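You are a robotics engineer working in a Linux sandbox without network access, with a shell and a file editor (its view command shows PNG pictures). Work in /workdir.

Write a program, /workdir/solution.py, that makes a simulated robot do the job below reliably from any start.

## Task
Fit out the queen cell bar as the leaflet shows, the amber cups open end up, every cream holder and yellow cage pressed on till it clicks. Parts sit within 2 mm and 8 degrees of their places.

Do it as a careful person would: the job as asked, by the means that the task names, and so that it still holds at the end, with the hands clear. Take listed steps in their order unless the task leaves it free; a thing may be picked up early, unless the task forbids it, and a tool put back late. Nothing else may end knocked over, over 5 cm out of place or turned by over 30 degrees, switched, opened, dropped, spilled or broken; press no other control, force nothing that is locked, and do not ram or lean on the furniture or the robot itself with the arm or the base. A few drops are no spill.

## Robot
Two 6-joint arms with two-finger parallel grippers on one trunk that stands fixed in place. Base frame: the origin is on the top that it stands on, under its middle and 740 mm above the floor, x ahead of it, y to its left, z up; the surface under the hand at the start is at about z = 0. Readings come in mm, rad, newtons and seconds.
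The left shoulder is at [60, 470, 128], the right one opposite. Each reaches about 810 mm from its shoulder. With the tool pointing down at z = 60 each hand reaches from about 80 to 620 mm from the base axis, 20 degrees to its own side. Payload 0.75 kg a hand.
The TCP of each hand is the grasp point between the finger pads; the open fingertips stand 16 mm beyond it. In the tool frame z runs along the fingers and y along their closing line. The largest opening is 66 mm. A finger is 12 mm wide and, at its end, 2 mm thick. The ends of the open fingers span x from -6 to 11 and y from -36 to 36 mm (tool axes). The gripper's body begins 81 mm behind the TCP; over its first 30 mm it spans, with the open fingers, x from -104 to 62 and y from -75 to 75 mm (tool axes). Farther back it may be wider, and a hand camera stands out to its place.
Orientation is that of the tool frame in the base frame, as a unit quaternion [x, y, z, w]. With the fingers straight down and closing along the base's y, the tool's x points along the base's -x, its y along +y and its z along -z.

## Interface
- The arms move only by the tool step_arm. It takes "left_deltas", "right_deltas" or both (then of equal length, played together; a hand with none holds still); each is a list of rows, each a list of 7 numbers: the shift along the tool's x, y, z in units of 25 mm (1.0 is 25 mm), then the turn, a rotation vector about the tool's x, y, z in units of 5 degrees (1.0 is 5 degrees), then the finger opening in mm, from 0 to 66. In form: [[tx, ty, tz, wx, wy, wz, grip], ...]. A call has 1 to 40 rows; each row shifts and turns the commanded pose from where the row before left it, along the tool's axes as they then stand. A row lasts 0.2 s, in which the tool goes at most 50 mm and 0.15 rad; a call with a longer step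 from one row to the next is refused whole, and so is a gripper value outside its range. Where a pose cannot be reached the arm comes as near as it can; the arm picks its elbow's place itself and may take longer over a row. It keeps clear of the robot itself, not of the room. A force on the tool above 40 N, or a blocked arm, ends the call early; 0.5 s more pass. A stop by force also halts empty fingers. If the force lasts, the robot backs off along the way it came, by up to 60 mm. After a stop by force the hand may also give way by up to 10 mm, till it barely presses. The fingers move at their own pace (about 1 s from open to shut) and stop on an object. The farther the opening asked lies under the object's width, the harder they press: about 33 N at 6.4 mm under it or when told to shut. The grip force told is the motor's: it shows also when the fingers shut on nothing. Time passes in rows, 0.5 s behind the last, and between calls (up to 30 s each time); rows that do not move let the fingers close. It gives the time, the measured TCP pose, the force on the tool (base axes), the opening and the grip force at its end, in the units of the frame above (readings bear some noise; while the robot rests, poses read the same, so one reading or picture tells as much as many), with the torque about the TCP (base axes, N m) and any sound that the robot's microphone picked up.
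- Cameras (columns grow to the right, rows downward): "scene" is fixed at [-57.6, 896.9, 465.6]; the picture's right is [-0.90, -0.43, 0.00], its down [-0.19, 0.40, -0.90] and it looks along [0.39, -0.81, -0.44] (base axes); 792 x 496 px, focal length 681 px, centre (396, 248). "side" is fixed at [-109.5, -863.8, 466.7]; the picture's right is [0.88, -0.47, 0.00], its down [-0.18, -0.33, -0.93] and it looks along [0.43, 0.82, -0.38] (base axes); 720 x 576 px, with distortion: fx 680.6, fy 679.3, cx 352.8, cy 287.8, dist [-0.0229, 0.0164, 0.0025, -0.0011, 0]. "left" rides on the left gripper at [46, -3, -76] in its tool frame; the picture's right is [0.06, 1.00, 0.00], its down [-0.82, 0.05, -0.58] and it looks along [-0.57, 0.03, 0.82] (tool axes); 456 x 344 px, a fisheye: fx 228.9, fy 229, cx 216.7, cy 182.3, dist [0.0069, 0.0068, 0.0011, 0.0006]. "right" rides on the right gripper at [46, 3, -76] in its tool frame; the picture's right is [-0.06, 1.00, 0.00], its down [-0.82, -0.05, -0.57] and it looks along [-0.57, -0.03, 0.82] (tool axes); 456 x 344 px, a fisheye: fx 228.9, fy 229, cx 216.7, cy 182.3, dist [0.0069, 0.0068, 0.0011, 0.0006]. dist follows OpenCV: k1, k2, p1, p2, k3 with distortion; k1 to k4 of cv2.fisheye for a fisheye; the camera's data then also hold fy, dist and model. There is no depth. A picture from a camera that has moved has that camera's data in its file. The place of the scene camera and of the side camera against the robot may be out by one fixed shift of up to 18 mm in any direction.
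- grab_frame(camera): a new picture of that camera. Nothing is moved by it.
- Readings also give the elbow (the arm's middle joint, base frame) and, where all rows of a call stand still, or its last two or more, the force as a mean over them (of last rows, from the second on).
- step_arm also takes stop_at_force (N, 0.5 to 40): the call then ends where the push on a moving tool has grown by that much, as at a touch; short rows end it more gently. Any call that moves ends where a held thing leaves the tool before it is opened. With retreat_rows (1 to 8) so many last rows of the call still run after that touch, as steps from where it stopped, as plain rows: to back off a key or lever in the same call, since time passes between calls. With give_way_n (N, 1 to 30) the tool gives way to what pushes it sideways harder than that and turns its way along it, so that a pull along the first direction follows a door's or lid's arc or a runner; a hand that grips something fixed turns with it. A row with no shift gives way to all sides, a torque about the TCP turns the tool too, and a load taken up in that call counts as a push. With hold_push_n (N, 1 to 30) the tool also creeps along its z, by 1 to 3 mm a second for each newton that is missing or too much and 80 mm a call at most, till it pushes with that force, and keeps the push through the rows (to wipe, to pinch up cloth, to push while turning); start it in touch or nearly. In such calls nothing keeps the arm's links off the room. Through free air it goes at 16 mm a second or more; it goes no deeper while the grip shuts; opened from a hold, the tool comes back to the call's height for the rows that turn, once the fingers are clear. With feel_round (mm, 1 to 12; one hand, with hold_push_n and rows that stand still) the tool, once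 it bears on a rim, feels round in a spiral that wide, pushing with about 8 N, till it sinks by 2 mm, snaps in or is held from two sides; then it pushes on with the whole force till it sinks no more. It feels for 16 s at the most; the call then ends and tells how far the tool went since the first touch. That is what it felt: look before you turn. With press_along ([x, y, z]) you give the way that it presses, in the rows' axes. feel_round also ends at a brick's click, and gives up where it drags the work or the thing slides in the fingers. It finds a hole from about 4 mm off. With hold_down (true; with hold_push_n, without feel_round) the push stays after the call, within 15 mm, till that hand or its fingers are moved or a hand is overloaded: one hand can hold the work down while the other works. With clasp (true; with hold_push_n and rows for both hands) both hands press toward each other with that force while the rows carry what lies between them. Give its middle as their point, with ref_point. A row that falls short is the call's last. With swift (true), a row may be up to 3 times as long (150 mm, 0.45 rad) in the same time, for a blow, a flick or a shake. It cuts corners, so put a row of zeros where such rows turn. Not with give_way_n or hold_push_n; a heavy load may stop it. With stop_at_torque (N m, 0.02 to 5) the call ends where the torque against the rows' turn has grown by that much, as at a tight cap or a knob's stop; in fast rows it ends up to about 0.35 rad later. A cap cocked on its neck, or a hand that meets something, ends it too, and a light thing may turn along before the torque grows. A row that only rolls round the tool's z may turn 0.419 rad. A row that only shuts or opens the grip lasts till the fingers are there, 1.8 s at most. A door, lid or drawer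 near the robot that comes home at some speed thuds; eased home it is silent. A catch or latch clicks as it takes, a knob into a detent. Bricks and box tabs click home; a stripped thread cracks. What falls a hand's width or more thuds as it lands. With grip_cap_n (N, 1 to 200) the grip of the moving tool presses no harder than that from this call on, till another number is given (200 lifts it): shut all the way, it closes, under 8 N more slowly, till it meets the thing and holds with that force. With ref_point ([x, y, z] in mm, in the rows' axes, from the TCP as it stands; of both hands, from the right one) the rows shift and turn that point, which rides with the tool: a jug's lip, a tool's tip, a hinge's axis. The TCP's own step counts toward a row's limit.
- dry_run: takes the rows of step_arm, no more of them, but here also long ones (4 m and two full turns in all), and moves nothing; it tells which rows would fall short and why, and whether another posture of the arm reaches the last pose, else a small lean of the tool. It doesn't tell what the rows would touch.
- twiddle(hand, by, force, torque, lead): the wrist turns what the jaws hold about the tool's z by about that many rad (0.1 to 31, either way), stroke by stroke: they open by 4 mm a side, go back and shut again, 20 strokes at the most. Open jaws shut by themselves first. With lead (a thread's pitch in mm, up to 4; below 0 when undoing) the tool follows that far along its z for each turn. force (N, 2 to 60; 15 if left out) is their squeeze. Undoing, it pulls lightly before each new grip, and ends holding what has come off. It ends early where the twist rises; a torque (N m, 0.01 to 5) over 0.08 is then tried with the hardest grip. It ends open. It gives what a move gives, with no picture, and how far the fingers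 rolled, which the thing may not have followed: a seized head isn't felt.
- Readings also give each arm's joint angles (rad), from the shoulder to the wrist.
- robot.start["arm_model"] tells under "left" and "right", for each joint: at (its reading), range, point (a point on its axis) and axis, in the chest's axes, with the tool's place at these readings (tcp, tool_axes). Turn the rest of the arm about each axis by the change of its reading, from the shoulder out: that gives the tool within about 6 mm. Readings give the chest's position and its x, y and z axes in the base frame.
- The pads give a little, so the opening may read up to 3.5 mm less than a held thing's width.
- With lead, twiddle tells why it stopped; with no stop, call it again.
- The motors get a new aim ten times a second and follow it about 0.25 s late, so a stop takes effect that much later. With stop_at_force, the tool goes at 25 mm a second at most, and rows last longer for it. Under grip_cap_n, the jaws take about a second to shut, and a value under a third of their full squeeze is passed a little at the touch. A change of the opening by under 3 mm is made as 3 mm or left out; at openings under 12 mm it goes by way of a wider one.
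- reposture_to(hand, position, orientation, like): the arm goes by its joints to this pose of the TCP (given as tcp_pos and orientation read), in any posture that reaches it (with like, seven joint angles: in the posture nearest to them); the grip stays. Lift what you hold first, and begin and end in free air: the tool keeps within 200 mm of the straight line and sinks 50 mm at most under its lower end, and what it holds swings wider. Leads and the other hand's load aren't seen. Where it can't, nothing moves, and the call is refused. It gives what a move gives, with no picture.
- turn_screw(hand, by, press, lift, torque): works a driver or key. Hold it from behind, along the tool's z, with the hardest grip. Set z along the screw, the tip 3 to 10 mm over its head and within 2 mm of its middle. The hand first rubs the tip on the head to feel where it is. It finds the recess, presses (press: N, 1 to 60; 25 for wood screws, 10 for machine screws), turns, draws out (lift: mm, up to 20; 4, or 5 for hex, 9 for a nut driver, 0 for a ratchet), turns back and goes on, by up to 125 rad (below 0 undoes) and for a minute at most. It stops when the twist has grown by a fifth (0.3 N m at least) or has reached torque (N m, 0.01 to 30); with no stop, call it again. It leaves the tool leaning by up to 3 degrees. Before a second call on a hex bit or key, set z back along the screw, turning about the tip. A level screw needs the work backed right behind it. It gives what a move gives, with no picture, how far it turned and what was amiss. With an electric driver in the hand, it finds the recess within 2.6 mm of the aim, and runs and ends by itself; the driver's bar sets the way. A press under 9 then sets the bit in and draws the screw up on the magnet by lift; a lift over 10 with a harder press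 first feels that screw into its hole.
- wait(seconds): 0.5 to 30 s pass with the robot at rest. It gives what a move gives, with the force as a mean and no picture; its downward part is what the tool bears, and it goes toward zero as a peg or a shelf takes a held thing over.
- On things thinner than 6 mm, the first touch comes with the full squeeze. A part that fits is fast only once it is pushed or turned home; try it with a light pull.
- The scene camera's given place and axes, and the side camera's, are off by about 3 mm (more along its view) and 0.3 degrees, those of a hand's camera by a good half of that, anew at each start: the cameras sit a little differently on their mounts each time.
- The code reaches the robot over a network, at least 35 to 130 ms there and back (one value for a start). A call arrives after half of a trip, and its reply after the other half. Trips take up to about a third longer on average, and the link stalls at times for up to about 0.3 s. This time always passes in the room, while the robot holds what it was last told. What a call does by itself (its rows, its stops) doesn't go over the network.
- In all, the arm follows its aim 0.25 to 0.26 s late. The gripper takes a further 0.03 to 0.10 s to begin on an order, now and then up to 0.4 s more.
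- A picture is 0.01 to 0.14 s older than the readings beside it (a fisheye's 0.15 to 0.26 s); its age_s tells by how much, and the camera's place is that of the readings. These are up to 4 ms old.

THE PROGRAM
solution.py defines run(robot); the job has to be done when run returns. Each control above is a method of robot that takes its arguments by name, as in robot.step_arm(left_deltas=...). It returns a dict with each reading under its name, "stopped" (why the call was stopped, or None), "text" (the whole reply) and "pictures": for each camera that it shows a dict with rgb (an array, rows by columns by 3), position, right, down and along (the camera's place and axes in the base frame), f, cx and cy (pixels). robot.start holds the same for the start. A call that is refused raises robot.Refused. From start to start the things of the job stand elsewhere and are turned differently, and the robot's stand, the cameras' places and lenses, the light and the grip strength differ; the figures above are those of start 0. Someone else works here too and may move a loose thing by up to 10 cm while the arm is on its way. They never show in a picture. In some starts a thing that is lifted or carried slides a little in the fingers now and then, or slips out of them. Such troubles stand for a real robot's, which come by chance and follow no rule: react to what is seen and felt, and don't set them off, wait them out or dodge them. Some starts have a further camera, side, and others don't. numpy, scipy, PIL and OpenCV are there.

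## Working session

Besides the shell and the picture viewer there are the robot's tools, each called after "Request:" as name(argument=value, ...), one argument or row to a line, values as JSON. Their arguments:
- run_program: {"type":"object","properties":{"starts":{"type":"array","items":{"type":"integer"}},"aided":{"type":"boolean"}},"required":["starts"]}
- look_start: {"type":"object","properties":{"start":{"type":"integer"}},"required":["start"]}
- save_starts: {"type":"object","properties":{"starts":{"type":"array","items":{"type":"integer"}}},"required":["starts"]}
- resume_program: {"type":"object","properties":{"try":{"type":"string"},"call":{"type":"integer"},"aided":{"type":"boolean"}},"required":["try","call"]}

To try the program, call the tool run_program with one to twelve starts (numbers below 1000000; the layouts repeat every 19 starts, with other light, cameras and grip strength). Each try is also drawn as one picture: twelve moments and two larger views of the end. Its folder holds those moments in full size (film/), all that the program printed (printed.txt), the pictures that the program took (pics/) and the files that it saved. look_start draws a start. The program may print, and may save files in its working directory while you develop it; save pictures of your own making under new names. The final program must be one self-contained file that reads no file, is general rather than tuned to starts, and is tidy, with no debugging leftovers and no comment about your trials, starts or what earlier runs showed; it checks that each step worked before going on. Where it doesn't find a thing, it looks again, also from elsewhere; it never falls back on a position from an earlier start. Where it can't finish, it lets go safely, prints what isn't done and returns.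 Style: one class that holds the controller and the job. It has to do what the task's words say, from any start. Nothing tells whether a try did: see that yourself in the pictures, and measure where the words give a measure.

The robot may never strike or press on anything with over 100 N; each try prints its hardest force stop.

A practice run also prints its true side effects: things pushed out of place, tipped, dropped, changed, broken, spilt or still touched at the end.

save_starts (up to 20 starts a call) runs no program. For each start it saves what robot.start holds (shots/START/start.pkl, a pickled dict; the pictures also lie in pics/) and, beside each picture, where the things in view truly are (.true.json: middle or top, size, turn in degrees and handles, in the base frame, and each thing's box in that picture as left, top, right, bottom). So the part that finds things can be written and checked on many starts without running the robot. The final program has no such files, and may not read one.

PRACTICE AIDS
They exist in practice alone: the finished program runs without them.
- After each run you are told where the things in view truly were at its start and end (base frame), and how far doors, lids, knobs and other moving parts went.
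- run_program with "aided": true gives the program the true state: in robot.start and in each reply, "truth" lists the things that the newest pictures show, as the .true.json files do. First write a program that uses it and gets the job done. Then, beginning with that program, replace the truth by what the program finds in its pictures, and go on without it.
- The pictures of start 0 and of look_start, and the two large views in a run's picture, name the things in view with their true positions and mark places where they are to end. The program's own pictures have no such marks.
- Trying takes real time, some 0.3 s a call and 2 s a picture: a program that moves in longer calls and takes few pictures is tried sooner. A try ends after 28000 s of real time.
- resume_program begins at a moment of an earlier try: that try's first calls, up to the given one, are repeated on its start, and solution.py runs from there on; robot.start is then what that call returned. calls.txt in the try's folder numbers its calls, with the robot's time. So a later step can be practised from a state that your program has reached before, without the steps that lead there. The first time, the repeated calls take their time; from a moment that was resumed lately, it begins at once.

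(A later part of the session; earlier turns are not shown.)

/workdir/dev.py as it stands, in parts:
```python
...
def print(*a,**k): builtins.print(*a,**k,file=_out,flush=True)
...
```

```bash
cd /workdir && cat > t33.py <<'EOF'
import glob,re,sys,numpy as np
run=sys.argv[1]; want=sys.argv[2]
for f in sorted(glob.glob(f'runs/{run}_start*/out.txt')):
    kind=None; mv=''
    L=open(f).read().split('\n')
    for i,l in enumerate(L):
        m=re.match(r'# \[.*\] t=\d+ (\w+)',l)
        if m: kind=m.group(1)
        if ' move ' in l: mv=l.split(' move ')[1]; mv=mv.split()[0][0]+' '+mv.split('lean ')[1]
        if l.startswith('   press') and kind==want:
            nxt=[x for x in L[i:i+5] if 'sits' in x]
            print(f.split('start')[1][:2],mv,l[9:],'|',' '.join(x.split('sits')[1].split(' T[')[0] for x in nxt))
EOF
python3 t33.py 028 cup | cut -c1-250
```

```text
20 l 15 -> S75 h0 tilt 0 c0.5 -1:0.1,-0.6,5.0/-1 0:1.0,-1.0,4.2/2 3:1.5,-0.5,3.8/6 6:1.6,0.3,3.1/7 9:2.0,0.9,-1.1/10 99:2.0,0.8,-1.0/1 |  True [0.7 0.4 1. ] t3 sc 371
20 l 15 -> S25 h-180 tilt 0 c0.7 -1:-0.2,0.8,5.9/2 0:0.4,1.4,5.8/0 3:-2.1,0.3,3.1/2 6:-1.7,1.7,-0.0/7 99:-1.6,1.8,-0.4/-1 |  True [-0.6  0.3  0.6] t2 sc 447
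20 l 15 -> S-25 h-180 tilt 0 c1.1 -1:0.4,-0.2,6.4/-0 0:0.5,-0.8,6.5/1 3:-0.9,-0.1,5.8/3 6:-0.9,0.1,5.4/7 9:-0.4,0.4,4.5/9 12:-1.6,1.0,-0.0/10 99:-1.3,0.6,0.2/-1 |  True [-0.5 -0.5 -0.8] t2 sc 409
20 l 15 -> S-75 h160 tilt 0 c1.5 -1:0.1,0.3,7.6/-0 0:-0.5,0.1,7.4/-1 3:-1.3,-1.6,7.6/3 6:-3.0,-1.7,7.2/3 9:-4.3,-1.0,6.5/9 12:-5.5,-0.6,5.0/10 15:-6.5,1.0,-0.3/15 99:-6.3,1.2,0.1/1 |  True [-3.   0.  -1.3] t8 sc 308  True [-0.2  0.   2.2] t3 sc 363  
23 l 15 -> S75 h0 tilt 0 c0.6 -1:0.3,0.7,5.5/2 0:-0.0,0.1,5.4/0 3:2.0,0.4,3.9/4 6:0.3,0.3,0.2/5 99:0.3,0.4,0.2/-0 |  True [0.4 0.5 0.1] t2 sc 383
23 l 15 -> S25 h0 tilt 0 c0.9 -1:0.2,0.4,6.9/-0 0:1.3,0.4,5.8/0 3:0.9,-0.1,5.1/4 6:-0.8,0.2,2.3/4 9:1.0,0.0,1.4/6 12:1.5,0.1,-0.2/10 99:1.4,0.1,-0.1/-0 |  True [0.5 0.  0.6] t3 sc 373
23 l 15 -> S-25 h0 tilt 0 c1.1 -1:-0.4,0.1,8.4/-0 0:1.8,2.2,9.0/0 3:5.7,2.3,7.1/2 6:6.0,2.0,6.6/9 9:6.5,2.4,4.7/7 12:7.2,3.6,0.5/10 99:7.0,5.4,1.0/-1 |  False [-1.5  0.1  1.3] t3 sc -99  False [-1.2  0.1 -0.5] t7 sc -77
23 r 15 -> S-25 h0 tilt 0 c0.5 -1:-0.2,0.1,6.5/1 0:-0.6,0.2,6.4/1 3:1.4,-0.6,4.2/2 6:0.8,-0.3,3.4/9 9:0.6,-0.3,1.1/10 12:1.6,-0.4,-1.5/11 99:1.6,-0.4,-1.3/-0 |  True [ 0.5 -0.2  1.2] t4 sc 306
23 r 15 -> S-75 h0 tilt 0 c0.5 -1:-0.8,0.1,7.0/-3 0:0.1,0.1,6.5/0 3:0.8,-0.1,4.9/2 6:0.2,-0.2,1.7/7 9:1.0,-0.4,0.6/10 99:1.0,-0.2,0.6/3 |  True [0.5 0.  1. ] t4 sc 304  True [ 0.6  0.  -0.3] t1 sc 301  True [ 0.4 -0.1  0. ] t2 sc 315
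24 r 15 -> S75 h0 tilt 0 c0.3 -1:-0.2,-0.3,6.5/-1 0:-0.8,-0.6,6.7/-0 3:-0.0,-0.6,6.1/3 6:0.3,-0.8,5.3/7 9:0.6,-0.8,2.0/9 12:1.3,-0.4,-0.6/13 99:1.2,-0.2,-0.6/3 |  True [ 0.6 -0.4 -0.3] t2 sc 405
24 l 15 -> S25 h-180 tilt 0 c0.8 -1:-0.5,0.7,5.6/-2 0:0.4,1.3,4.7/-1 3:-0.8,-0.4,2.6/2 6:-0.7,-0.5,2.0/5 9:-0.9,-0.3,0.5/9 99:-1.7,-0.2,4.4/-2 |  True [-1.   0.1 -0.5] t2 sc 378
24 l 15 -> S-25 h140 tilt 0 c4.5 -1:0.4,0.1,5.9/0 0:0.2,-0.4,5.6/1 3:-0.2,-0.2,5.0/1 6:-0.6,-0.0,4.1/1 9:-0.5,-0.1,3.5/8 12:-1.3,0.7,2.6/4 15:-2.3,1.5,-1.3/16 99:-2.6,1.6,-0.8/-3 |  True [-0.7  0.4  1. ] t7 sc 317
24 l 25 -> S-75 h120 tilt 0 c6.6 -1:-0.1,0.4,7.3/0 0:0.2,0.5,4.6/1 3:-0.3,0.8,4.3/-0 6:-0.5,0.3,3.8/8 9:-0.6,0.2,3.4/11 12:-1.3,0.8,2.5/12 15:-3.5,3.6,-0.8/11 99:-3.4,4.3,0.2/-1 |  True [-0.4 -0.   2. ] t4 sc 300  True [ 0.  -0.1  0.6] t1 sc 404  Tru
25 l 15 -> S75 h-180 tilt 0 c1.1 -1:-0.9,0.9,6.4/-1 0:-0.5,-0.2,6.4/1 3:-2.5,-0.6,5.0/2 6:-2.1,-0.7,4.4/6 9:-3.3,-0.4,0.6/10 99:-3.3,-0.4,0.7/2 |  True [0.1 0.2 1.3] t5 sc 409
25 l 15 -> S25 h120 tilt 0 c4.5 -1:-0.5,0.1,6.7/-2 0:-0.2,-1.0,5.9/-1 3:-1.1,-0.4,2.0/1 6:-1.2,-0.2,1.8/4 9:-1.8,0.7,-3.6/8 99:-1.8,0.7,1.3/-2 |  True [-0.3  0.9  1.2] t4 sc 316
25 r 15 -> S-25 h0 tilt 0 c0.7 -1:0.0,-0.1,6.7/-1 0:-1.2,-0.1,4.8/2 3:0.2,-0.6,2.5/2 6:1.1,-0.9,0.2/7 99:1.1,-0.9,0.2/2 |  True [ 0.2 -0.2  0.7] t2 sc 398
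25 r 15 -> S-75 h0 tilt 0 c0.5 -1:0.3,0.2,6.7/-1 0:0.8,1.2,5.9/0 3:1.5,-0.1,5.3/1 6:2.7,-1.6,4.2/2 9:2.4,-2.0,1.6/9 12:3.1,-2.3,0.5/8 99:2.4,-3.5,0.5/-0 |  False [-1.3  0.5  0.7] t19 sc 255  False [-0.2  0.5 -0.9] t19 sc 277
25 r 15 -> S-75 h-180 tilt 0 c0.4 -1:0.1,0.1,6.6/3 0:-0.4,0.4,6.1/2 3:-3.3,0.0,4.0/2 6:-2.1,-0.1,2.6/5 9:-2.6,0.2,-0.3/9 99:-2.6,0.4,-0.3/1 |  True [-0.7 -0.1  0.3] t5 sc 381  True [-0.7 -0.1  1.3] t7 sc 323  True [-0.4  0.  -1.1] t8 sc 401
26 r 15 -> S75 h0 tilt 0 c0.5 -1:-0.2,0.1,6.9/1 0:-0.2,1.4,6.5/2 3:1.1,-0.5,6.1/2 6:1.1,-1.2,2.3/2 9:1.1,-0.3,-0.8/8 99:1.1,-0.1,-1.1/0 |  True [ 0.7 -0.2  0.4] t6 sc 392
26 l 15 -> S25 h160 tilt 0 c1.5 -1:-1.1,1.5,8.7/-2 0:-0.5,0.2,9.4/-1 3:-1.0,1.1,7.6/0 6:-3.9,0.6,3.3/7 9:-3.1,0.2,2.3/10 12:-2.6,0.0,0.7/10 99:-2.3,-0.1,0.9/-1 |  False [ 0.7 -0.3  0.7] t24 sc 342  False [ 0.5 -0.3 -0.2] t26 sc 406
26 r 15 -> S25 h-180 tilt 0 c0.4 -1:-1.0,-0.1,6.1/-0 0:0.8,0.3,6.9/-0 3:-2.2,1.0,5.6/0 6:-1.9,1.4,4.8/4 9:-1.9,1.2,3.9/6 12:-2.7,0.9,-0.4/10 99:-2.3,0.7,-0.2/-1 |  True [-0.5 -0.   0.5] t2 sc 444
26 l 25 -> S-25 h140 tilt 0 c2.5 -1:-1.0,1.3,7.1/-1 0:1.0,-2.3,8.4/0 3:-1.9,-0.2,2.0/1 6:-1.8,-0.5,-0.3/2 99:-0.9,-0.7,-2.0/-2 |  True [-0.2 -0.   3.1] t7 sc 374
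26 r 15 -> S-75 h-180 tilt 0 c0.7 -1:0.1,0.2,6.9/1 0:0.0,1.0,6.3/1 3:-1.3,0.2,4.2/4 6:-1.0,0.5,3.7/5 9:-2.2,0.5,1.3/6 12:-2.4,0.4,0.1/11 99:-2.4,0.4,0.5/-1 |  True [-1.  -0.2 -0.2] t1 sc 403  True [-0.7 -0.1 -0.3] t2 sc 340  True [0.3 0.1 1.2] t1 sc 
27 l 15 -> S75 h-180 tilt 0 c0.7 -1:-0.4,0.3,6.6/-2 0:-1.7,-0.1,3.8/0 3:-4.1,-0.0,1.9/0 6:-4.5,0.3,-2.0/2 99:-4.4,-0.1,-2.3/2 |  True [-0.3  0.3  0.8] t3 sc 381
27 l 15 -> S25 h120 tilt 0 c5.1 -1:0.1,-0.1,7.5/1 0:-0.4,1.9,3.1/-2 3:-1.0,1.3,0.4/5 99:-1.9,0.8,-0.4/4 |  True [-0.6 -0.1  0.5] t9 sc 303
27 r 15 -> S-25 h0 tilt 0 c0.7 -1:-0.4,0.2,7.4/-0 0:0.4,-0.8,6.9/2 3:1.1,-1.6,4.9/3 6:1.4,-0.7,3.8/6 9:1.1,-1.0,1.6/9 12:0.9,-0.9,-2.3/12 99:0.7,-0.9,-2.1/-0 |  True [ 1.  -0.1 -0.8] t4 sc 385
27 r 15 -> S-75 h0 tilt 0 c0.6 -1:0.0,-0.0,7.0/-1 0:-0.5,0.6,6.8/-0 3:-0.2,-0.9,5.1/-0 6:0.7,-0.2,3.8/3 9:0.8,-0.9,1.6/8 12:0.8,-1.1,0.7/11 99:0.8,-0.9,0.9/-1 |  True [0.8 0.  0. ] t7 sc 360  True [ 0.6 -0.4  0.3] t5 sc 342  True [ 0.9 -0.3  0.4] t4 
28 l 15 -> S75 h0 tilt 0 c0.8 -1:-0.4,-0.2,7.0/-0 0:-0.1,-0.2,5.1/1 3:0.5,0.3,3.6/5 6:0.8,0.7,0.6/6 99:0.3,0.2,0.7/1 |  True [-0.2 -0.1  1.4] t1 sc 362
28 l 15 -> S25 h0 tilt 0 c0.8 -1:-0.2,-0.4,7.2/-1 0:-1.3,0.7,8.4/-0 3:2.3,0.8,6.5/1 6:1.9,1.1,2.4/4 9:3.3,2.0,-0.7/6 99:3.5,3.0,-0.3/-2 |  False [-1.1 -1.7 -1.6] t34 sc 183  False [-1.8 -0.1  0.7] t4 sc -22
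28 l 15 -> S25 h0 tilt 0 c0.9 -1:0.4,-0.2,8.4/-0 0:0.2,-0.4,9.5/-0 3:1.3,1.1,6.3/2 6:4.0,2.5,2.0/3 9:4.2,2.4,-1.1/8 99:3.8,3.5,-0.6/-2 |  False [-1.  -0.9 -1. ] t30 sc 227  False [-2.  -1.3 -0.9] t23 sc 177
28 l 15 -> S25 h0 tilt 0 c0.6 -1:0.0,0.1,6.2/-1 0:0.4,-0.1,6.1/0 3:0.6,0.5,3.9/1 6:0.5,0.1,2.5/8 9:0.5,0.2,-0.5/9 99:0.5,-0.0,2.5/-1 |  True [ 0.7  0.  -0.6] t3 sc 380
28 l 15 -> S-25 h0 tilt 0 c0.8 -1:-0.4,0.1,7.7/-1 0:-1.0,1.4,9.6/-2 3:1.4,2.3,6.6/-2 6:3.9,2.3,4.7/2 9:4.8,2.7,2.0/12 12:5.2,2.8,0.6/16 99:4.7,4.9,0.9/-1 |  False [ 4.2  3.6 -1. ] t34 sc -11  False [ 5.6  4.3 -2.6] t65 sc -80
28 l 15 -> S-25 h0 tilt 0 c1.0 -1:-1.2,0.3,4.3/-0 0:-0.3,-0.8,3.7/0 3:0.6,-0.6,3.0/2 6:1.0,0.1,0.9/3 99:0.7,-0.3,1.0/-1 |  True [ 0.5 -0.3  0.7] t2 sc 312
28 l 15 -> S-75 h140 tilt 0 c2.0 -1:-0.1,-0.3,5.8/-2 0:1.4,-0.6,4.5/0 3:-1.5,0.4,2.3/-1 6:-1.5,-0.0,-0.1/9 99:-1.3,-0.1,-0.1/-0 |  True [ 0.2 -0.3 -0.1] t5 sc 288  True [0.4 0.4 1.4] t5 sc 422  True [0.7 0.3 1.2] t6 sc 420
31 l 15 -> S75 h-180 tilt 0 c0.7 -1:0.2,0.5,7.8/-1 0:-0.2,-0.1,6.3/3 3:-2.2,-0.6,4.4/4 6:-3.1,-0.0,3.2/9 9:-3.7,0.2,2.4/10 12:-4.5,1.2,-1.8/11 99:-4.5,1.2,-1.6/2 |  True [-0.7 -0.1  1.3] t2 sc 398
31 l 15 -> S25 h-180 tilt 0 c0.8 -1:0.3,0.3,5.9/4 0:0.6,0.0,5.8/5 3:0.3,0.6,5.0/5 6:-0.4,0.7,1.9/10 9:-1.2,0.8,-0.7/9 99:-1.0,0.6,-0.7/-0 |  True [-0.7 -0.3  2.1] t6 sc 394
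31 l 15 -> S-25 h-180 tilt 0 c0.7 -1:0.8,-1.8,8.8/-1 0:0.2,-0.2,8.9/-2 3:-3.1,-0.6,8.1/1 6:-4.1,-1.1,6.5/5 9:-4.2,-1.3,6.2/12 12:-4.3,-1.2,5.1/14 15:-5.8,-1.0,2.0/16 99:-5.0,-2.2,3.5/0 |  False [1.  1.7 0.7] t22 sc 224  False [1.3 1.8 1.6] t19 sc 154
31 l 15 -> S-25 h-180 tilt 0 c0.8 -1:0.1,0.1,7.8/0 0:-0.2,0.9,6.8/-0 3:-1.9,1.1,4.4/3 6:0.3,0.3,1.7/8 9:-1.1,0.9,-0.7/9 99:-1.0,0.9,-0.6/0 |  True [-0.7  0.2  0. ] t3 sc 410
31 l 15 -> S-75 h120 tilt 0 c4.9 -1:0.4,-0.2,8.4/-1 0:0.5,-0.1,5.1/2 3:0.2,0.8,2.9/3 6:0.6,0.6,1.8/8 9:0.6,0.8,-0.8/11 99:0.7,0.4,-0.6/2 |  True [-0.9 -0.3  0.8] t9 sc 324  True [-1.  -0.2  2.9] t6 sc 284  True [-1.2  0.2  2.3] t4 sc 313
32 r 15 -> S75 h0 tilt 0 c0.4 -1:0.6,0.6,7.3/1 0:0.6,0.6,7.2/3 3:0.5,0.3,6.7/6 6:1.4,-0.3,4.6/5 9:1.7,-0.3,0.5/9 99:1.5,-0.5,0.5/-2 |  True [ 0.9 -0.3  0. ] t2 sc 387
32 l 15 -> S25 h160 tilt 0 c1.2 -1:0.2,-0.2,6.0/-1 0:0.0,-0.5,4.2/4 3:-1.5,0.6,3.5/1 6:-1.3,0.5,3.0/10 9:-1.4,0.6,2.3/8 12:-2.3,1.2,-1.1/12 99:-1.9,1.3,-0.9/0 |  True [-0.7  0.1 -0.1] t2 sc 394
32 l 25 -> S-25 h140 tilt 0 c2.0 -1:-1.0,0.6,6.8/-1 0:-0.8,-1.0,7.8/-1 3:-2.8,1.3,4.7/-1 6:-5.7,0.5,3.5/5 9:-5.5,0.3,3.1/14 12:-6.0,0.6,1.1/15 15:-6.9,0.8,-0.7/17 99:-7.1,1.3,-0.4/0 |  False [-4.  -0.1 -0.1] t29 sc 196  False [-3.5 -0.   0.6] t30 sc 
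32 r 15 -> S-75 h0 tilt 0 c0.7 -1:-0.2,-0.1,6.9/1 0:-0.8,1.0,6.5/1 3:-0.7,0.9,5.7/2 6:0.7,-0.6,2.4/3 9:1.0,-0.8,0.0/9 99:0.9,-0.8,-0.1/-0 |  True [ 0.2 -0.2  1.1] t4 sc 408
32 l 25 -> S-25 h140 tilt 0 c2.5 -1:-0.2,0.8,6.9/0 0:-0.4,-0.7,4.8/0 3:-0.7,-0.3,3.6/2 6:-1.1,0.1,3.0/8 9:-2.9,2.1,-3.0/10 99:-2.6,2.4,-2.9/-0 |  True [-0.7 -0.3  1.5] t4 sc 358  True [ 0.4 -0.3  0.1] t5 sc 399  True [0.3 0.2 0. ] t6 sc 464
35 l 15 -> S75 h0 tilt 0 c0.6 -1:-0.1,0.7,7.0/0 0:-0.0,-1.7,5.7/2 3:2.0,-0.5,5.2/4 6:1.7,-0.3,4.6/8 9:1.8,0.4,-0.9/11 99:1.6,-0.1,-1.0/1 |  True [ 0.9 -0.1 -0.8] t3 sc 388
35 l 15 -> S25 h-180 tilt 0 c1.2 -1:-0.1,-0.1,5.7/0 0:-0.5,0.7,5.8/-0 3:-3.9,0.9,3.1/-1 6:-2.4,-0.1,1.3/5 9:-2.6,-0.2,-0.7/12 99:-2.0,-0.7,-0.8/3 |  False [2.9 0.2 0.1] t24 sc 220  False [ 1.7  0.5 -2.1] t37 sc 230
35 r 15 -> S-75 h0 tilt 0 c0.8 -1:0.1,-0.4,8.4/-0 0:0.4,-0.4,7.6/-0 3:1.1,-1.0,5.6/3 6:0.4,-0.3,4.1/7 9:0.2,-0.3,-0.1/7 99:0.1,-0.4,-0.1/0 |  True [ 0.5 -0.2 -0.4] t3 sc 434
35 l 15 -> S25 h-180 tilt 0 c1.1 -1:-0.1,1.0,6.2/1 0:-0.0,-0.6,5.8/-0 3:-1.7,-0.9,5.5/1 6:-0.6,-0.5,4.2/2 9:-0.9,-0.4,2.6/4 12:-1.8,-0.5,-0.5/9 99:-2.0,-0.6,0.5/-2 |  True [-0.7  0.2  1. ] t5 sc 438
35 l 15 -> S-25 h120 tilt 0 c4.6 -1:0.3,-1.1,6.1/0 0:-1.4,0.6,5.6/-4 3:-1.0,0.5,3.0/-2 6:-0.9,0.2,2.7/3 9:-2.1,2.4,1.2/1 12:-2.4,2.4,-3.8/12 99:-2.4,2.3,-3.6/-2 |  True [-0.5  0.3 -0. ] t4 sc 325  True [ 1.  -0.2  0.8] t7 sc 379  True [ 0.3  0.6 -0.3
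37 r 15 -> S-75 h0 tilt 0 c0.4 -1:0.1,0.2,7.1/-0 0:-0.3,0.7,7.0/1 3:1.1,-1.2,5.1/2 6:0.7,-0.6,1.6/3 9:1.0,-0.6,-0.3/10 99:0.6,-0.5,-0.0/-1 |  True [ 0.8  0.4 -0.9] t2 sc 351
37 l 15 -> S75 h-180 tilt 0 c0.9 -1:-0.2,0.2,6.3/-1 0:-0.7,-1.4,6.4/-1 3:-2.2,-1.2,4.8/1 6:-5.7,-0.5,2.3/3 9:-3.8,-0.3,0.0/8 99:-3.4,-0.3,0.0/-1 |  False [ 1.  -0.4  0.5] t20 sc 429  False [ 1.3 -0.4  2.3] t19 sc 384
37 l 15 -> S25 h-180 tilt 0 c0.4 -1:-0.2,-0.1,7.1/-1 0:-0.7,-0.5,6.7/-0 3:-3.1,-1.6,5.6/-1 6:-5.7,-0.8,1.8/2 9:-5.1,-1.0,-0.2/10 99:-5.1,-1.4,1.4/-2 |  False [ 1.9 -0.2  1.2] t44 sc 412  False [2.6 0.3 1.2] t37 sc 241
37 l 15 -> S75 h-180 tilt 0 c0.6 -1:-0.2,0.2,6.5/-0 0:0.2,0.0,6.6/0 3:-1.2,0.3,5.0/1 6:-4.2,-0.0,2.3/5 9:-3.4,-0.2,0.9/11 99:-3.0,0.1,1.0/-1 |  True [-0.7  0.2 -0.5] t4 sc 433
37 l 15 -> S25 h-180 tilt 0 c0.9 -1:0.1,-0.4,6.5/-0 0:-0.3,-2.3,6.0/-0 3:-2.0,-1.0,4.9/0 6:-3.1,-1.0,4.1/3 9:-3.1,0.1,1.6/4 12:-3.6,-0.1,-0.8/16 99:-3.5,-0.3,1.0/-1 |  True [-0.3 -0.1  0.5] t5 sc 386
37 l 15 -> S-25 h-180 tilt 0 c1.2 -1:0.4,1.4,6.3/-3 0:0.9,-0.6,5.9/5 3:0.3,-0.5,5.5/4 6:-2.1,-0.7,3.7/7 9:-3.9,-0.6,-0.1/13 99:-3.6,-0.7,0.1/0 |  True [0.1 0.  0.3] t5 sc 450  True [-0.5  0.1  2.5] t5 sc 352  True [-0.6 -0.1  2.6] t8 sc 373
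38 l 15 -> S75 h-180 tilt 0 c0.5 -1:0.2,-0.2,7.1/2 0:0.5,-1.2,7.0/2 3:-2.0,-0.6,5.1/3 6:-1.7,-0.9,4.4/6 9:-1.7,-1.2,3.5/9 12:-3.0,-1.2,-1.4/11 99:-3.1,-1.3,-1.3/-2 |  True [-0.7  0.5  0.2] t2 sc 442
38 l 15 -> S25 h-180 tilt 0 c0.7 -1:0.4,-0.1,5.9/-1 0:0.5,-0.5,4.3/3 3:-2.1,-1.2,1.7/2 6:-1.6,-1.1,-1.3/7 99:-1.6,-1.1,-1.3/1 |  True [ 0.   0.8 -0.1] t2 sc 417
38 l 15 -> S-25 h-180 tilt 0 c0.9 -1:0.1,0.2,7.7/-2 0:0.3,0.3,8.4/-0 3:-3.6,-1.3,4.9/2 6:-3.6,-1.2,4.6/5 9:-2.8,-1.4,4.0/8 12:-3.2,-0.8,0.1/10 99:-3.2,-0.7,0.6/-3 |  False [ 2.  -0.5  0. ] t26 sc 218  True [ 1.7 -0.3  1.1] t7 sc 156
38 l 15 -> S-75 h160 tilt 0 c1.6 -1:0.3,0.0,7.2/-0 0:1.3,0.5,5.7/2 3:-1.5,1.3,3.6/2 6:-1.9,0.8,3.4/6 9:-3.8,0.7,0.6/5 99:-4.4,0.2,-0.0/-1 |  True [1.  0.6 2. ] t2 sc 333  True [-0.   0.1  1. ] t3 sc 351
```

```bash
cd /workdir && python3 t33.py 026 cup | cut -c1-200 | head -60; grep -n "def insert" -A22 src_bak3/80_handle.py
```

```text
0/ l 0 -> S75 h-180 tilt 0 c0.5 -1:0.6,0.1,7.1/1 0:-0.6,-0.0,-0.5/6 |  True [-0.8  0.2  0.2] t1 sc 281
0/ l 0 -> S25 h-180 tilt 0 c0.6 -1:-0.7,-0.7,6.7/-2 0:-0.1,-0.0,1.5/5 |  True [-0.7  0.9 -0.2] t4 sc 319
0/ l 0 -> S-25 h-180 tilt 0 c0.7 -1:-0.2,-1.0,8.2/0 0:0.4,-0.5,-1.5/4 |  True [0.3 0.4 0.4] t2 sc 297
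0/ r 0 -> S-75 h0 tilt 0 c0.4 -1:-0.0,0.1,6.8/-1 0:0.3,0.3,-0.2/4 |  False [ 1.4 -0.7 -1.4] t21 sc 264  False [ 0.6 -0.5 -0. ] t21 sc 297
0/ r 0 -> S-75 h0 tilt 0 c0.6 -1:-0.2,0.3,7.6/0 0:-0.8,-0.4,1.1/2 |  True [ 1.3 -0.3 -0.5] t9 sc 264  True [ 0.3 -0.2  0.1] t3 sc 324  True [0.2 0.1 0.2] t5 sc 323
10 l 0 -> S75 h0 tilt 0 c0.4 -1:0.1,0.4,8.0/1 0:0.0,-0.2,1.4/8 |  True [0.7 0.4 1.8] t7 sc 260
10 l 0 -> S25 h-180 tilt 0 c0.7 -1:0.1,0.2,6.5/-2 0:3.7,1.3,-0.0/5 |  True [1.9 0.2 0.7] t11 sc 379
10 l 0 -> S-25 h-180 tilt 0 c0.9 -1:0.9,-0.2,7.5/-2 0:0.7,-0.3,-1.0/5 |  True [ 0.4  0.4 -0.5] t6 sc 328
10 l 0 -> S-75 h0 tilt 0 c1.0 -1:0.2,-1.0,9.6/-2 0:0.5,0.3,0.5/3 |  True [-0.2 -0.5  1. ] t1 sc 222  True [ 0.4 -0.1  1.7] t5 sc 262  True [ 1.4  0.1 -0.4] t6 sc 277
10 r 0 -> S25 h0 tilt 0 c0.5 -1:0.3,-0.3,6.4/-0 0:1.3,-0.3,-1.7/-2 |  True [ 0.6 -0.1  1. ] t10 sc 245  True [ 0.3 -0.5  0.7] t4 sc 285  True [ 0.5 -0.1  0.3] t3 sc 222
11 l 0 -> S75 h-180 tilt 0 c0.5 -1:-0.4,1.2,5.5/-1 0:-0.0,-1.1,0.1/4 |  True [-0.7  0.1 -0.2] t3 sc 378
11 l 0 -> S25 h-180 tilt 0 c0.8 -1:0.2,-0.3,7.5/-2 0:3.5,-0.3,1.3/6 |  True [-0.4  0.1  0.1] t3 sc 354
11 l 0 -> S-25 h-180 tilt 0 c4.0 -1:-0.4,0.3,6.2/1 0:1.4,-0.5,-0.2/4 |  True [ 0.3 -0.   0.5] t3 sc 273
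11 r 0 -> S-75 h-180 tilt 0 c0.5 -1:0.1,0.5,6.7/-0 0:-0.7,-0.4,0.6/6 |  True [-0.9 -0.4  0.3] t8 sc 353  True [-0.4 -0.1  1.1] t6 sc 435  True [-0.9 -0.1 -0.8] t6 sc 436
14 l 0 -> S75 h160 tilt 0 c4.8 -1:-0.5,-0.1,6.1/-2 0:0.2,0.3,2.9/2 |  True [0.2 0.4 0.2] t4 sc 311
14 r 0 -> S25 h0 tilt 0 c0.4 -1:-0.3,0.2,7.0/-1 0:-0.3,0.3,0.2/8 |  True [ 0.8 -0.4  0.7] t6 sc 303
14 r 0 -> S-25 h-180 tilt 0 c0.4 -1:0.4,0.0,8.0/3 0:0.8,-0.4,1.0/8 |  True [-1.5  0.3 -0.4] t7 sc 390
14 r 0 -> S-75 h-180 tilt 0 c0.6 -1:0.4,0.3,6.6/0 0:-0.1,-0.5,0.1/2 |  True [-0.2 -0.2  0.2] t7 sc 350  True [ 0.1  0.5 -0.4] t5 sc 335  True [ 0.1 -0.2  1.3] t3 sc 425
15 l 0 -> S75 h-180 tilt 0 c0.4 -1:0.0,-0.1,7.9/-1 0:-0.1,1.2,-0.7/2 |  True [ 0.   0.1 -0.2] t4 sc 323
15 l 0 -> S25 h-180 tilt 0 c2.9 -1:0.1,1.3,6.8/-2 0:0.8,0.2,3.0/5 |  True [0.8 0.1 0.8] t4 sc 272
15 r 0 -> S-25 h0 tilt 0 c0.3 -1:0.0,-0.3,8.1/2 0:0.2,0.6,-0.9/9 |  True [1.2 0.1 0.4] t9 sc 286
15 r 0 -> S-75 h0 tilt 0 c0.4 -1:-1.9,-0.9,5.8/-2 0:0.0,0.1,0.7/10 |  True [1.1 0.  1.1] t9 sc 304  True [0.6 0.2 0.4] t3 sc 334  True [ 0.4  0.2 -0.1] t3 sc 355
16 l 0 -> S75 h-180 tilt 0 c0.6 -1:-0.3,-0.4,7.3/-1 0:-0.1,0.5,2.0/10 |  False [-1.7  3.8 -1.1] t23 sc 183  False [-1.   3.7 -0.8] t25 sc 209
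16 l 0 -> S75 h-180 tilt 0 c0.3 -1:-0.4,-0.0,7.3/1 0:-0.6,-1.3,0.8/9 |  True [0.1 0.5 0.6] t2 sc 340
16 l 0 -> S25 h160 tilt 0 c5.3 -1:0.7,-0.9,6.5/2 0:-0.5,-0.9,3.5/5 |  True [-0.2  0.5  0.4] t3 sc 346
16 l 0 -> S25 h80 tilt 0 c6.5 -1:0.8,-1.7,5.2/2 0:-1.1,-0.5,-0.5/0 |  True [ 0.2 -0.4  1. ] t2 sc 229
16 r 0 -> S-25 h0 tilt 0 c0.4 -1:-0.9,0.7,6.3/1 0:0.4,0.4,1.0/8 |  True [ 1.4 -0.1  1. ] t11 sc 255
16 r 0 -> S-75 h0 tilt 0 c0.4 -1:-0.2,-0.4,7.3/-0 0:0.7,0.8,0.1/11 |  False [1.3 0.2 1.4] t13 sc 280  True [ 0.1 -0.1  1.2] t5 sc 344  True [0.4 0.1 0.6] t4 sc 354
17 l 0 -> S75 h0 tilt 0 c0.6 -1:1.0,-1.5,7.7/2 0:0.2,-0.6,1.3/5 |  True [ 0.6 -0.4  0.7] t8 sc 278
17 l 0 -> S25 h-180 tilt 0 c0.6 -1:0.4,-1.3,7.9/-1 0:-0.3,-1.1,0.3/2 |  True [0.5 0.2 0.5] t4 sc 300
17 r 0 -> S-25 h-180 tilt 0 c0.5 -1:-0.1,0.0,6.7/-2 0:-0.0,0.0,0.0/10 |  True [-0.  -0.1  0.3] t3 sc 276
17 r 0 -> S-75 h0 tilt 0 c0.4 -1:1.8,0.5,6.6/-0 0:0.3,-0.1,-0.6/9 |  True [ 1.2 -0.2  0.3] t8 sc 267  True [ 0.4 -0.2  0.9] t4 sc 320  True [-0.1 -0.1  0.5] t4 sc 330
18 r 0 -> S-75 h0 tilt 0 c0.3 -1:-0.1,0.2,7.2/-1 0:1.5,2.7,2.0/9 |  True [ 0.6 -0.4  0.7] t10 sc 267
18 l 0 -> S75 h0 tilt 0 c0.5 -1:-0.2,0.7,5.6/1 0:-0.0,-0.5,-0.0/10 |  True [ 1.3 -0.   0.7] t7 sc 220
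18 l 0 -> S25 h0 tilt 0 c0.6 -1:-0.5,0.1,6.7/-2 0:0.4,0.5,-0.3/0 |  True [0.2 0.  0.4] t3 sc 242
18 l 0 -> S-25 h-180 tilt 0 c4.3 -1:0.7,-0.1,8.8/0 0:0.3,-0.6,2.0/5 |  True [ 0.6  0.2 -0.4] t4 sc 258  True [-0.4 -0.2 -0.3] t1 sc 287  True [-0.6 -0.1  0.6] t5 sc 289
2/ l 0 -> S75 h0 tilt 0 c1.5 -1:-0.3,0.3,7.2/1 0:0.4,0.2,0.6/1 |  True [0.9 0.2 0.8] t9 sc 290
2/ r 0 -> S25 h0 tilt 0 c0.3 -1:-0.3,-0.2,6.0/-1 0:0.9,-0.4,-1.8/8 |  True [0.7 0.2 0.1] t9 sc 321
2/ r 0 -> S-25 h-180 tilt 0 c0.5 -1:-0.3,0.2,6.9/0 0:-0.7,0.1,0.1/6 |  True [-0.3 -0.   0.1] t3 sc 310
2/ r 0 -> S-75 h0 tilt 0 c0.5 -1:1.7,0.5,8.3/1 0:0.4,-0.2,-0.8/7 |  True [1.1 0.2 0.5] t9 sc 272  True [0.4 0.1 0.8] t4 sc 369  True [ 0.1 -0.2  0.8] t3 sc 332
3/ r 0 -> S25 h-180 tilt 0 c0.3 -1:0.4,-0.4,7.2/-1 0:0.2,0.1,-0.4/9 |  True [-0.1 -0.   0.1] t4 sc 354
3/ l 0 -> S75 h-180 tilt 0 c0.6 -1:0.1,-0.2,6.6/0 0:-0.5,-0.5,0.3/3 |  True [-1.3  0.5  0.1] t3 sc 328
3/ l 0 -> S-25 h-180 tilt 0 c0.9 -1:-0.8,1.3,9.4/-2 0:0.5,-1.2,1.3/-1 |  True [-1.6  0.7  0.5] t2 sc 313
3/ r 0 -> S-75 h-180 tilt 0 c0.4 -1:0.1,-0.1,7.3/3 0:-0.2,0.2,0.3/11 |  True [-0.7 -0.2  0.1] t3 sc 286  True [-0.   0.2  0.9] t1 sc 386  True [-0.9  0.4  0.9] t4 sc 350
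9/ l 0 -> S75 h0 tilt 0 c0.5 -1:1.3,-0.5,6.4/-1 0:0.6,-0.1,0.3/5 |  True [0.5 0.2 1. ] t9 sc 271
9/ l 0 -> S25 h0 tilt 0 c0.8 -1:-0.2,-0.1,7.7/-2 0:0.1,-0.5,0.4/7 |  True [ 1.1 -0.2  1. ] t11 sc 261
9/ l 0 -> S-25 h-180 tilt 0 c0.7 -1:0.4,-0.2,7.4/-0 0:-0.2,-0.2,0.4/0 |  True [1.5 0.3 0.4] t3 sc 310
9/ r 0 -> S-75 h0 tilt 0 c0.5 -1:-0.2,0.4,8.2/2 0:-0.5,0.2,0.7/10 |  True [ 1.  -0.2  1. ] t9 sc 277  True [-0.3 -0.3  1.5] t1 sc 298  True [ 0.8 -0.2  1.5] t2 sc 302
177:    def insert(self, arm, place, axes, foot):
178-        """Takes the held part down into its seat, then the load off. Tells whether it is home: clicked, but for a cup."""
179-        self.glide(arm, place + 7.5 * UP, axes, step=2)
180-        self.settle(arm, place + 7 * UP, axes, foot, 0.5, 1.5, tries=4)
181-        self.note("press", arm, -1, self.pose(arm)[0] + self.pose(arm)[1] @ foot - place - axes @ foot)
182-        clicks, bias = self.clicks, arm.bias.copy()
183-        if arm.held.kind == "cup":
184-            self.glide(arm, place, axes, step=2)
185-            error = self.settle(arm, place, axes, foot, 1.5, 1.2, tries=2)
186-            self.note("press", arm, 0, -error)
187-            home = error[2] > -3
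188-        else:
189-            with contextlib.suppress(Setback):
190-                self.press(arm, place, axes, foot)
191-            home = self.clicks > clicks
192-        self.send(arm, [arm.q + self.sag(arm, arm.q) + bias], rest=1)
193-        arm.bias = bias
194-        return home
195-
196-    def sits(self, view, socket, kind):
197-        """Tells whether a picture shows a part of this kind upright on a socket."""
198-        shape, seat = SHAPES[kind], self.seat_as_seen(view, socket, kind)
199-        ways = np.r_[np.eye(6)[:3], [[*np.cross(way, UP) * 0.3 * shape.half, *way * 0.3] for way in (EX, EY)]]
```

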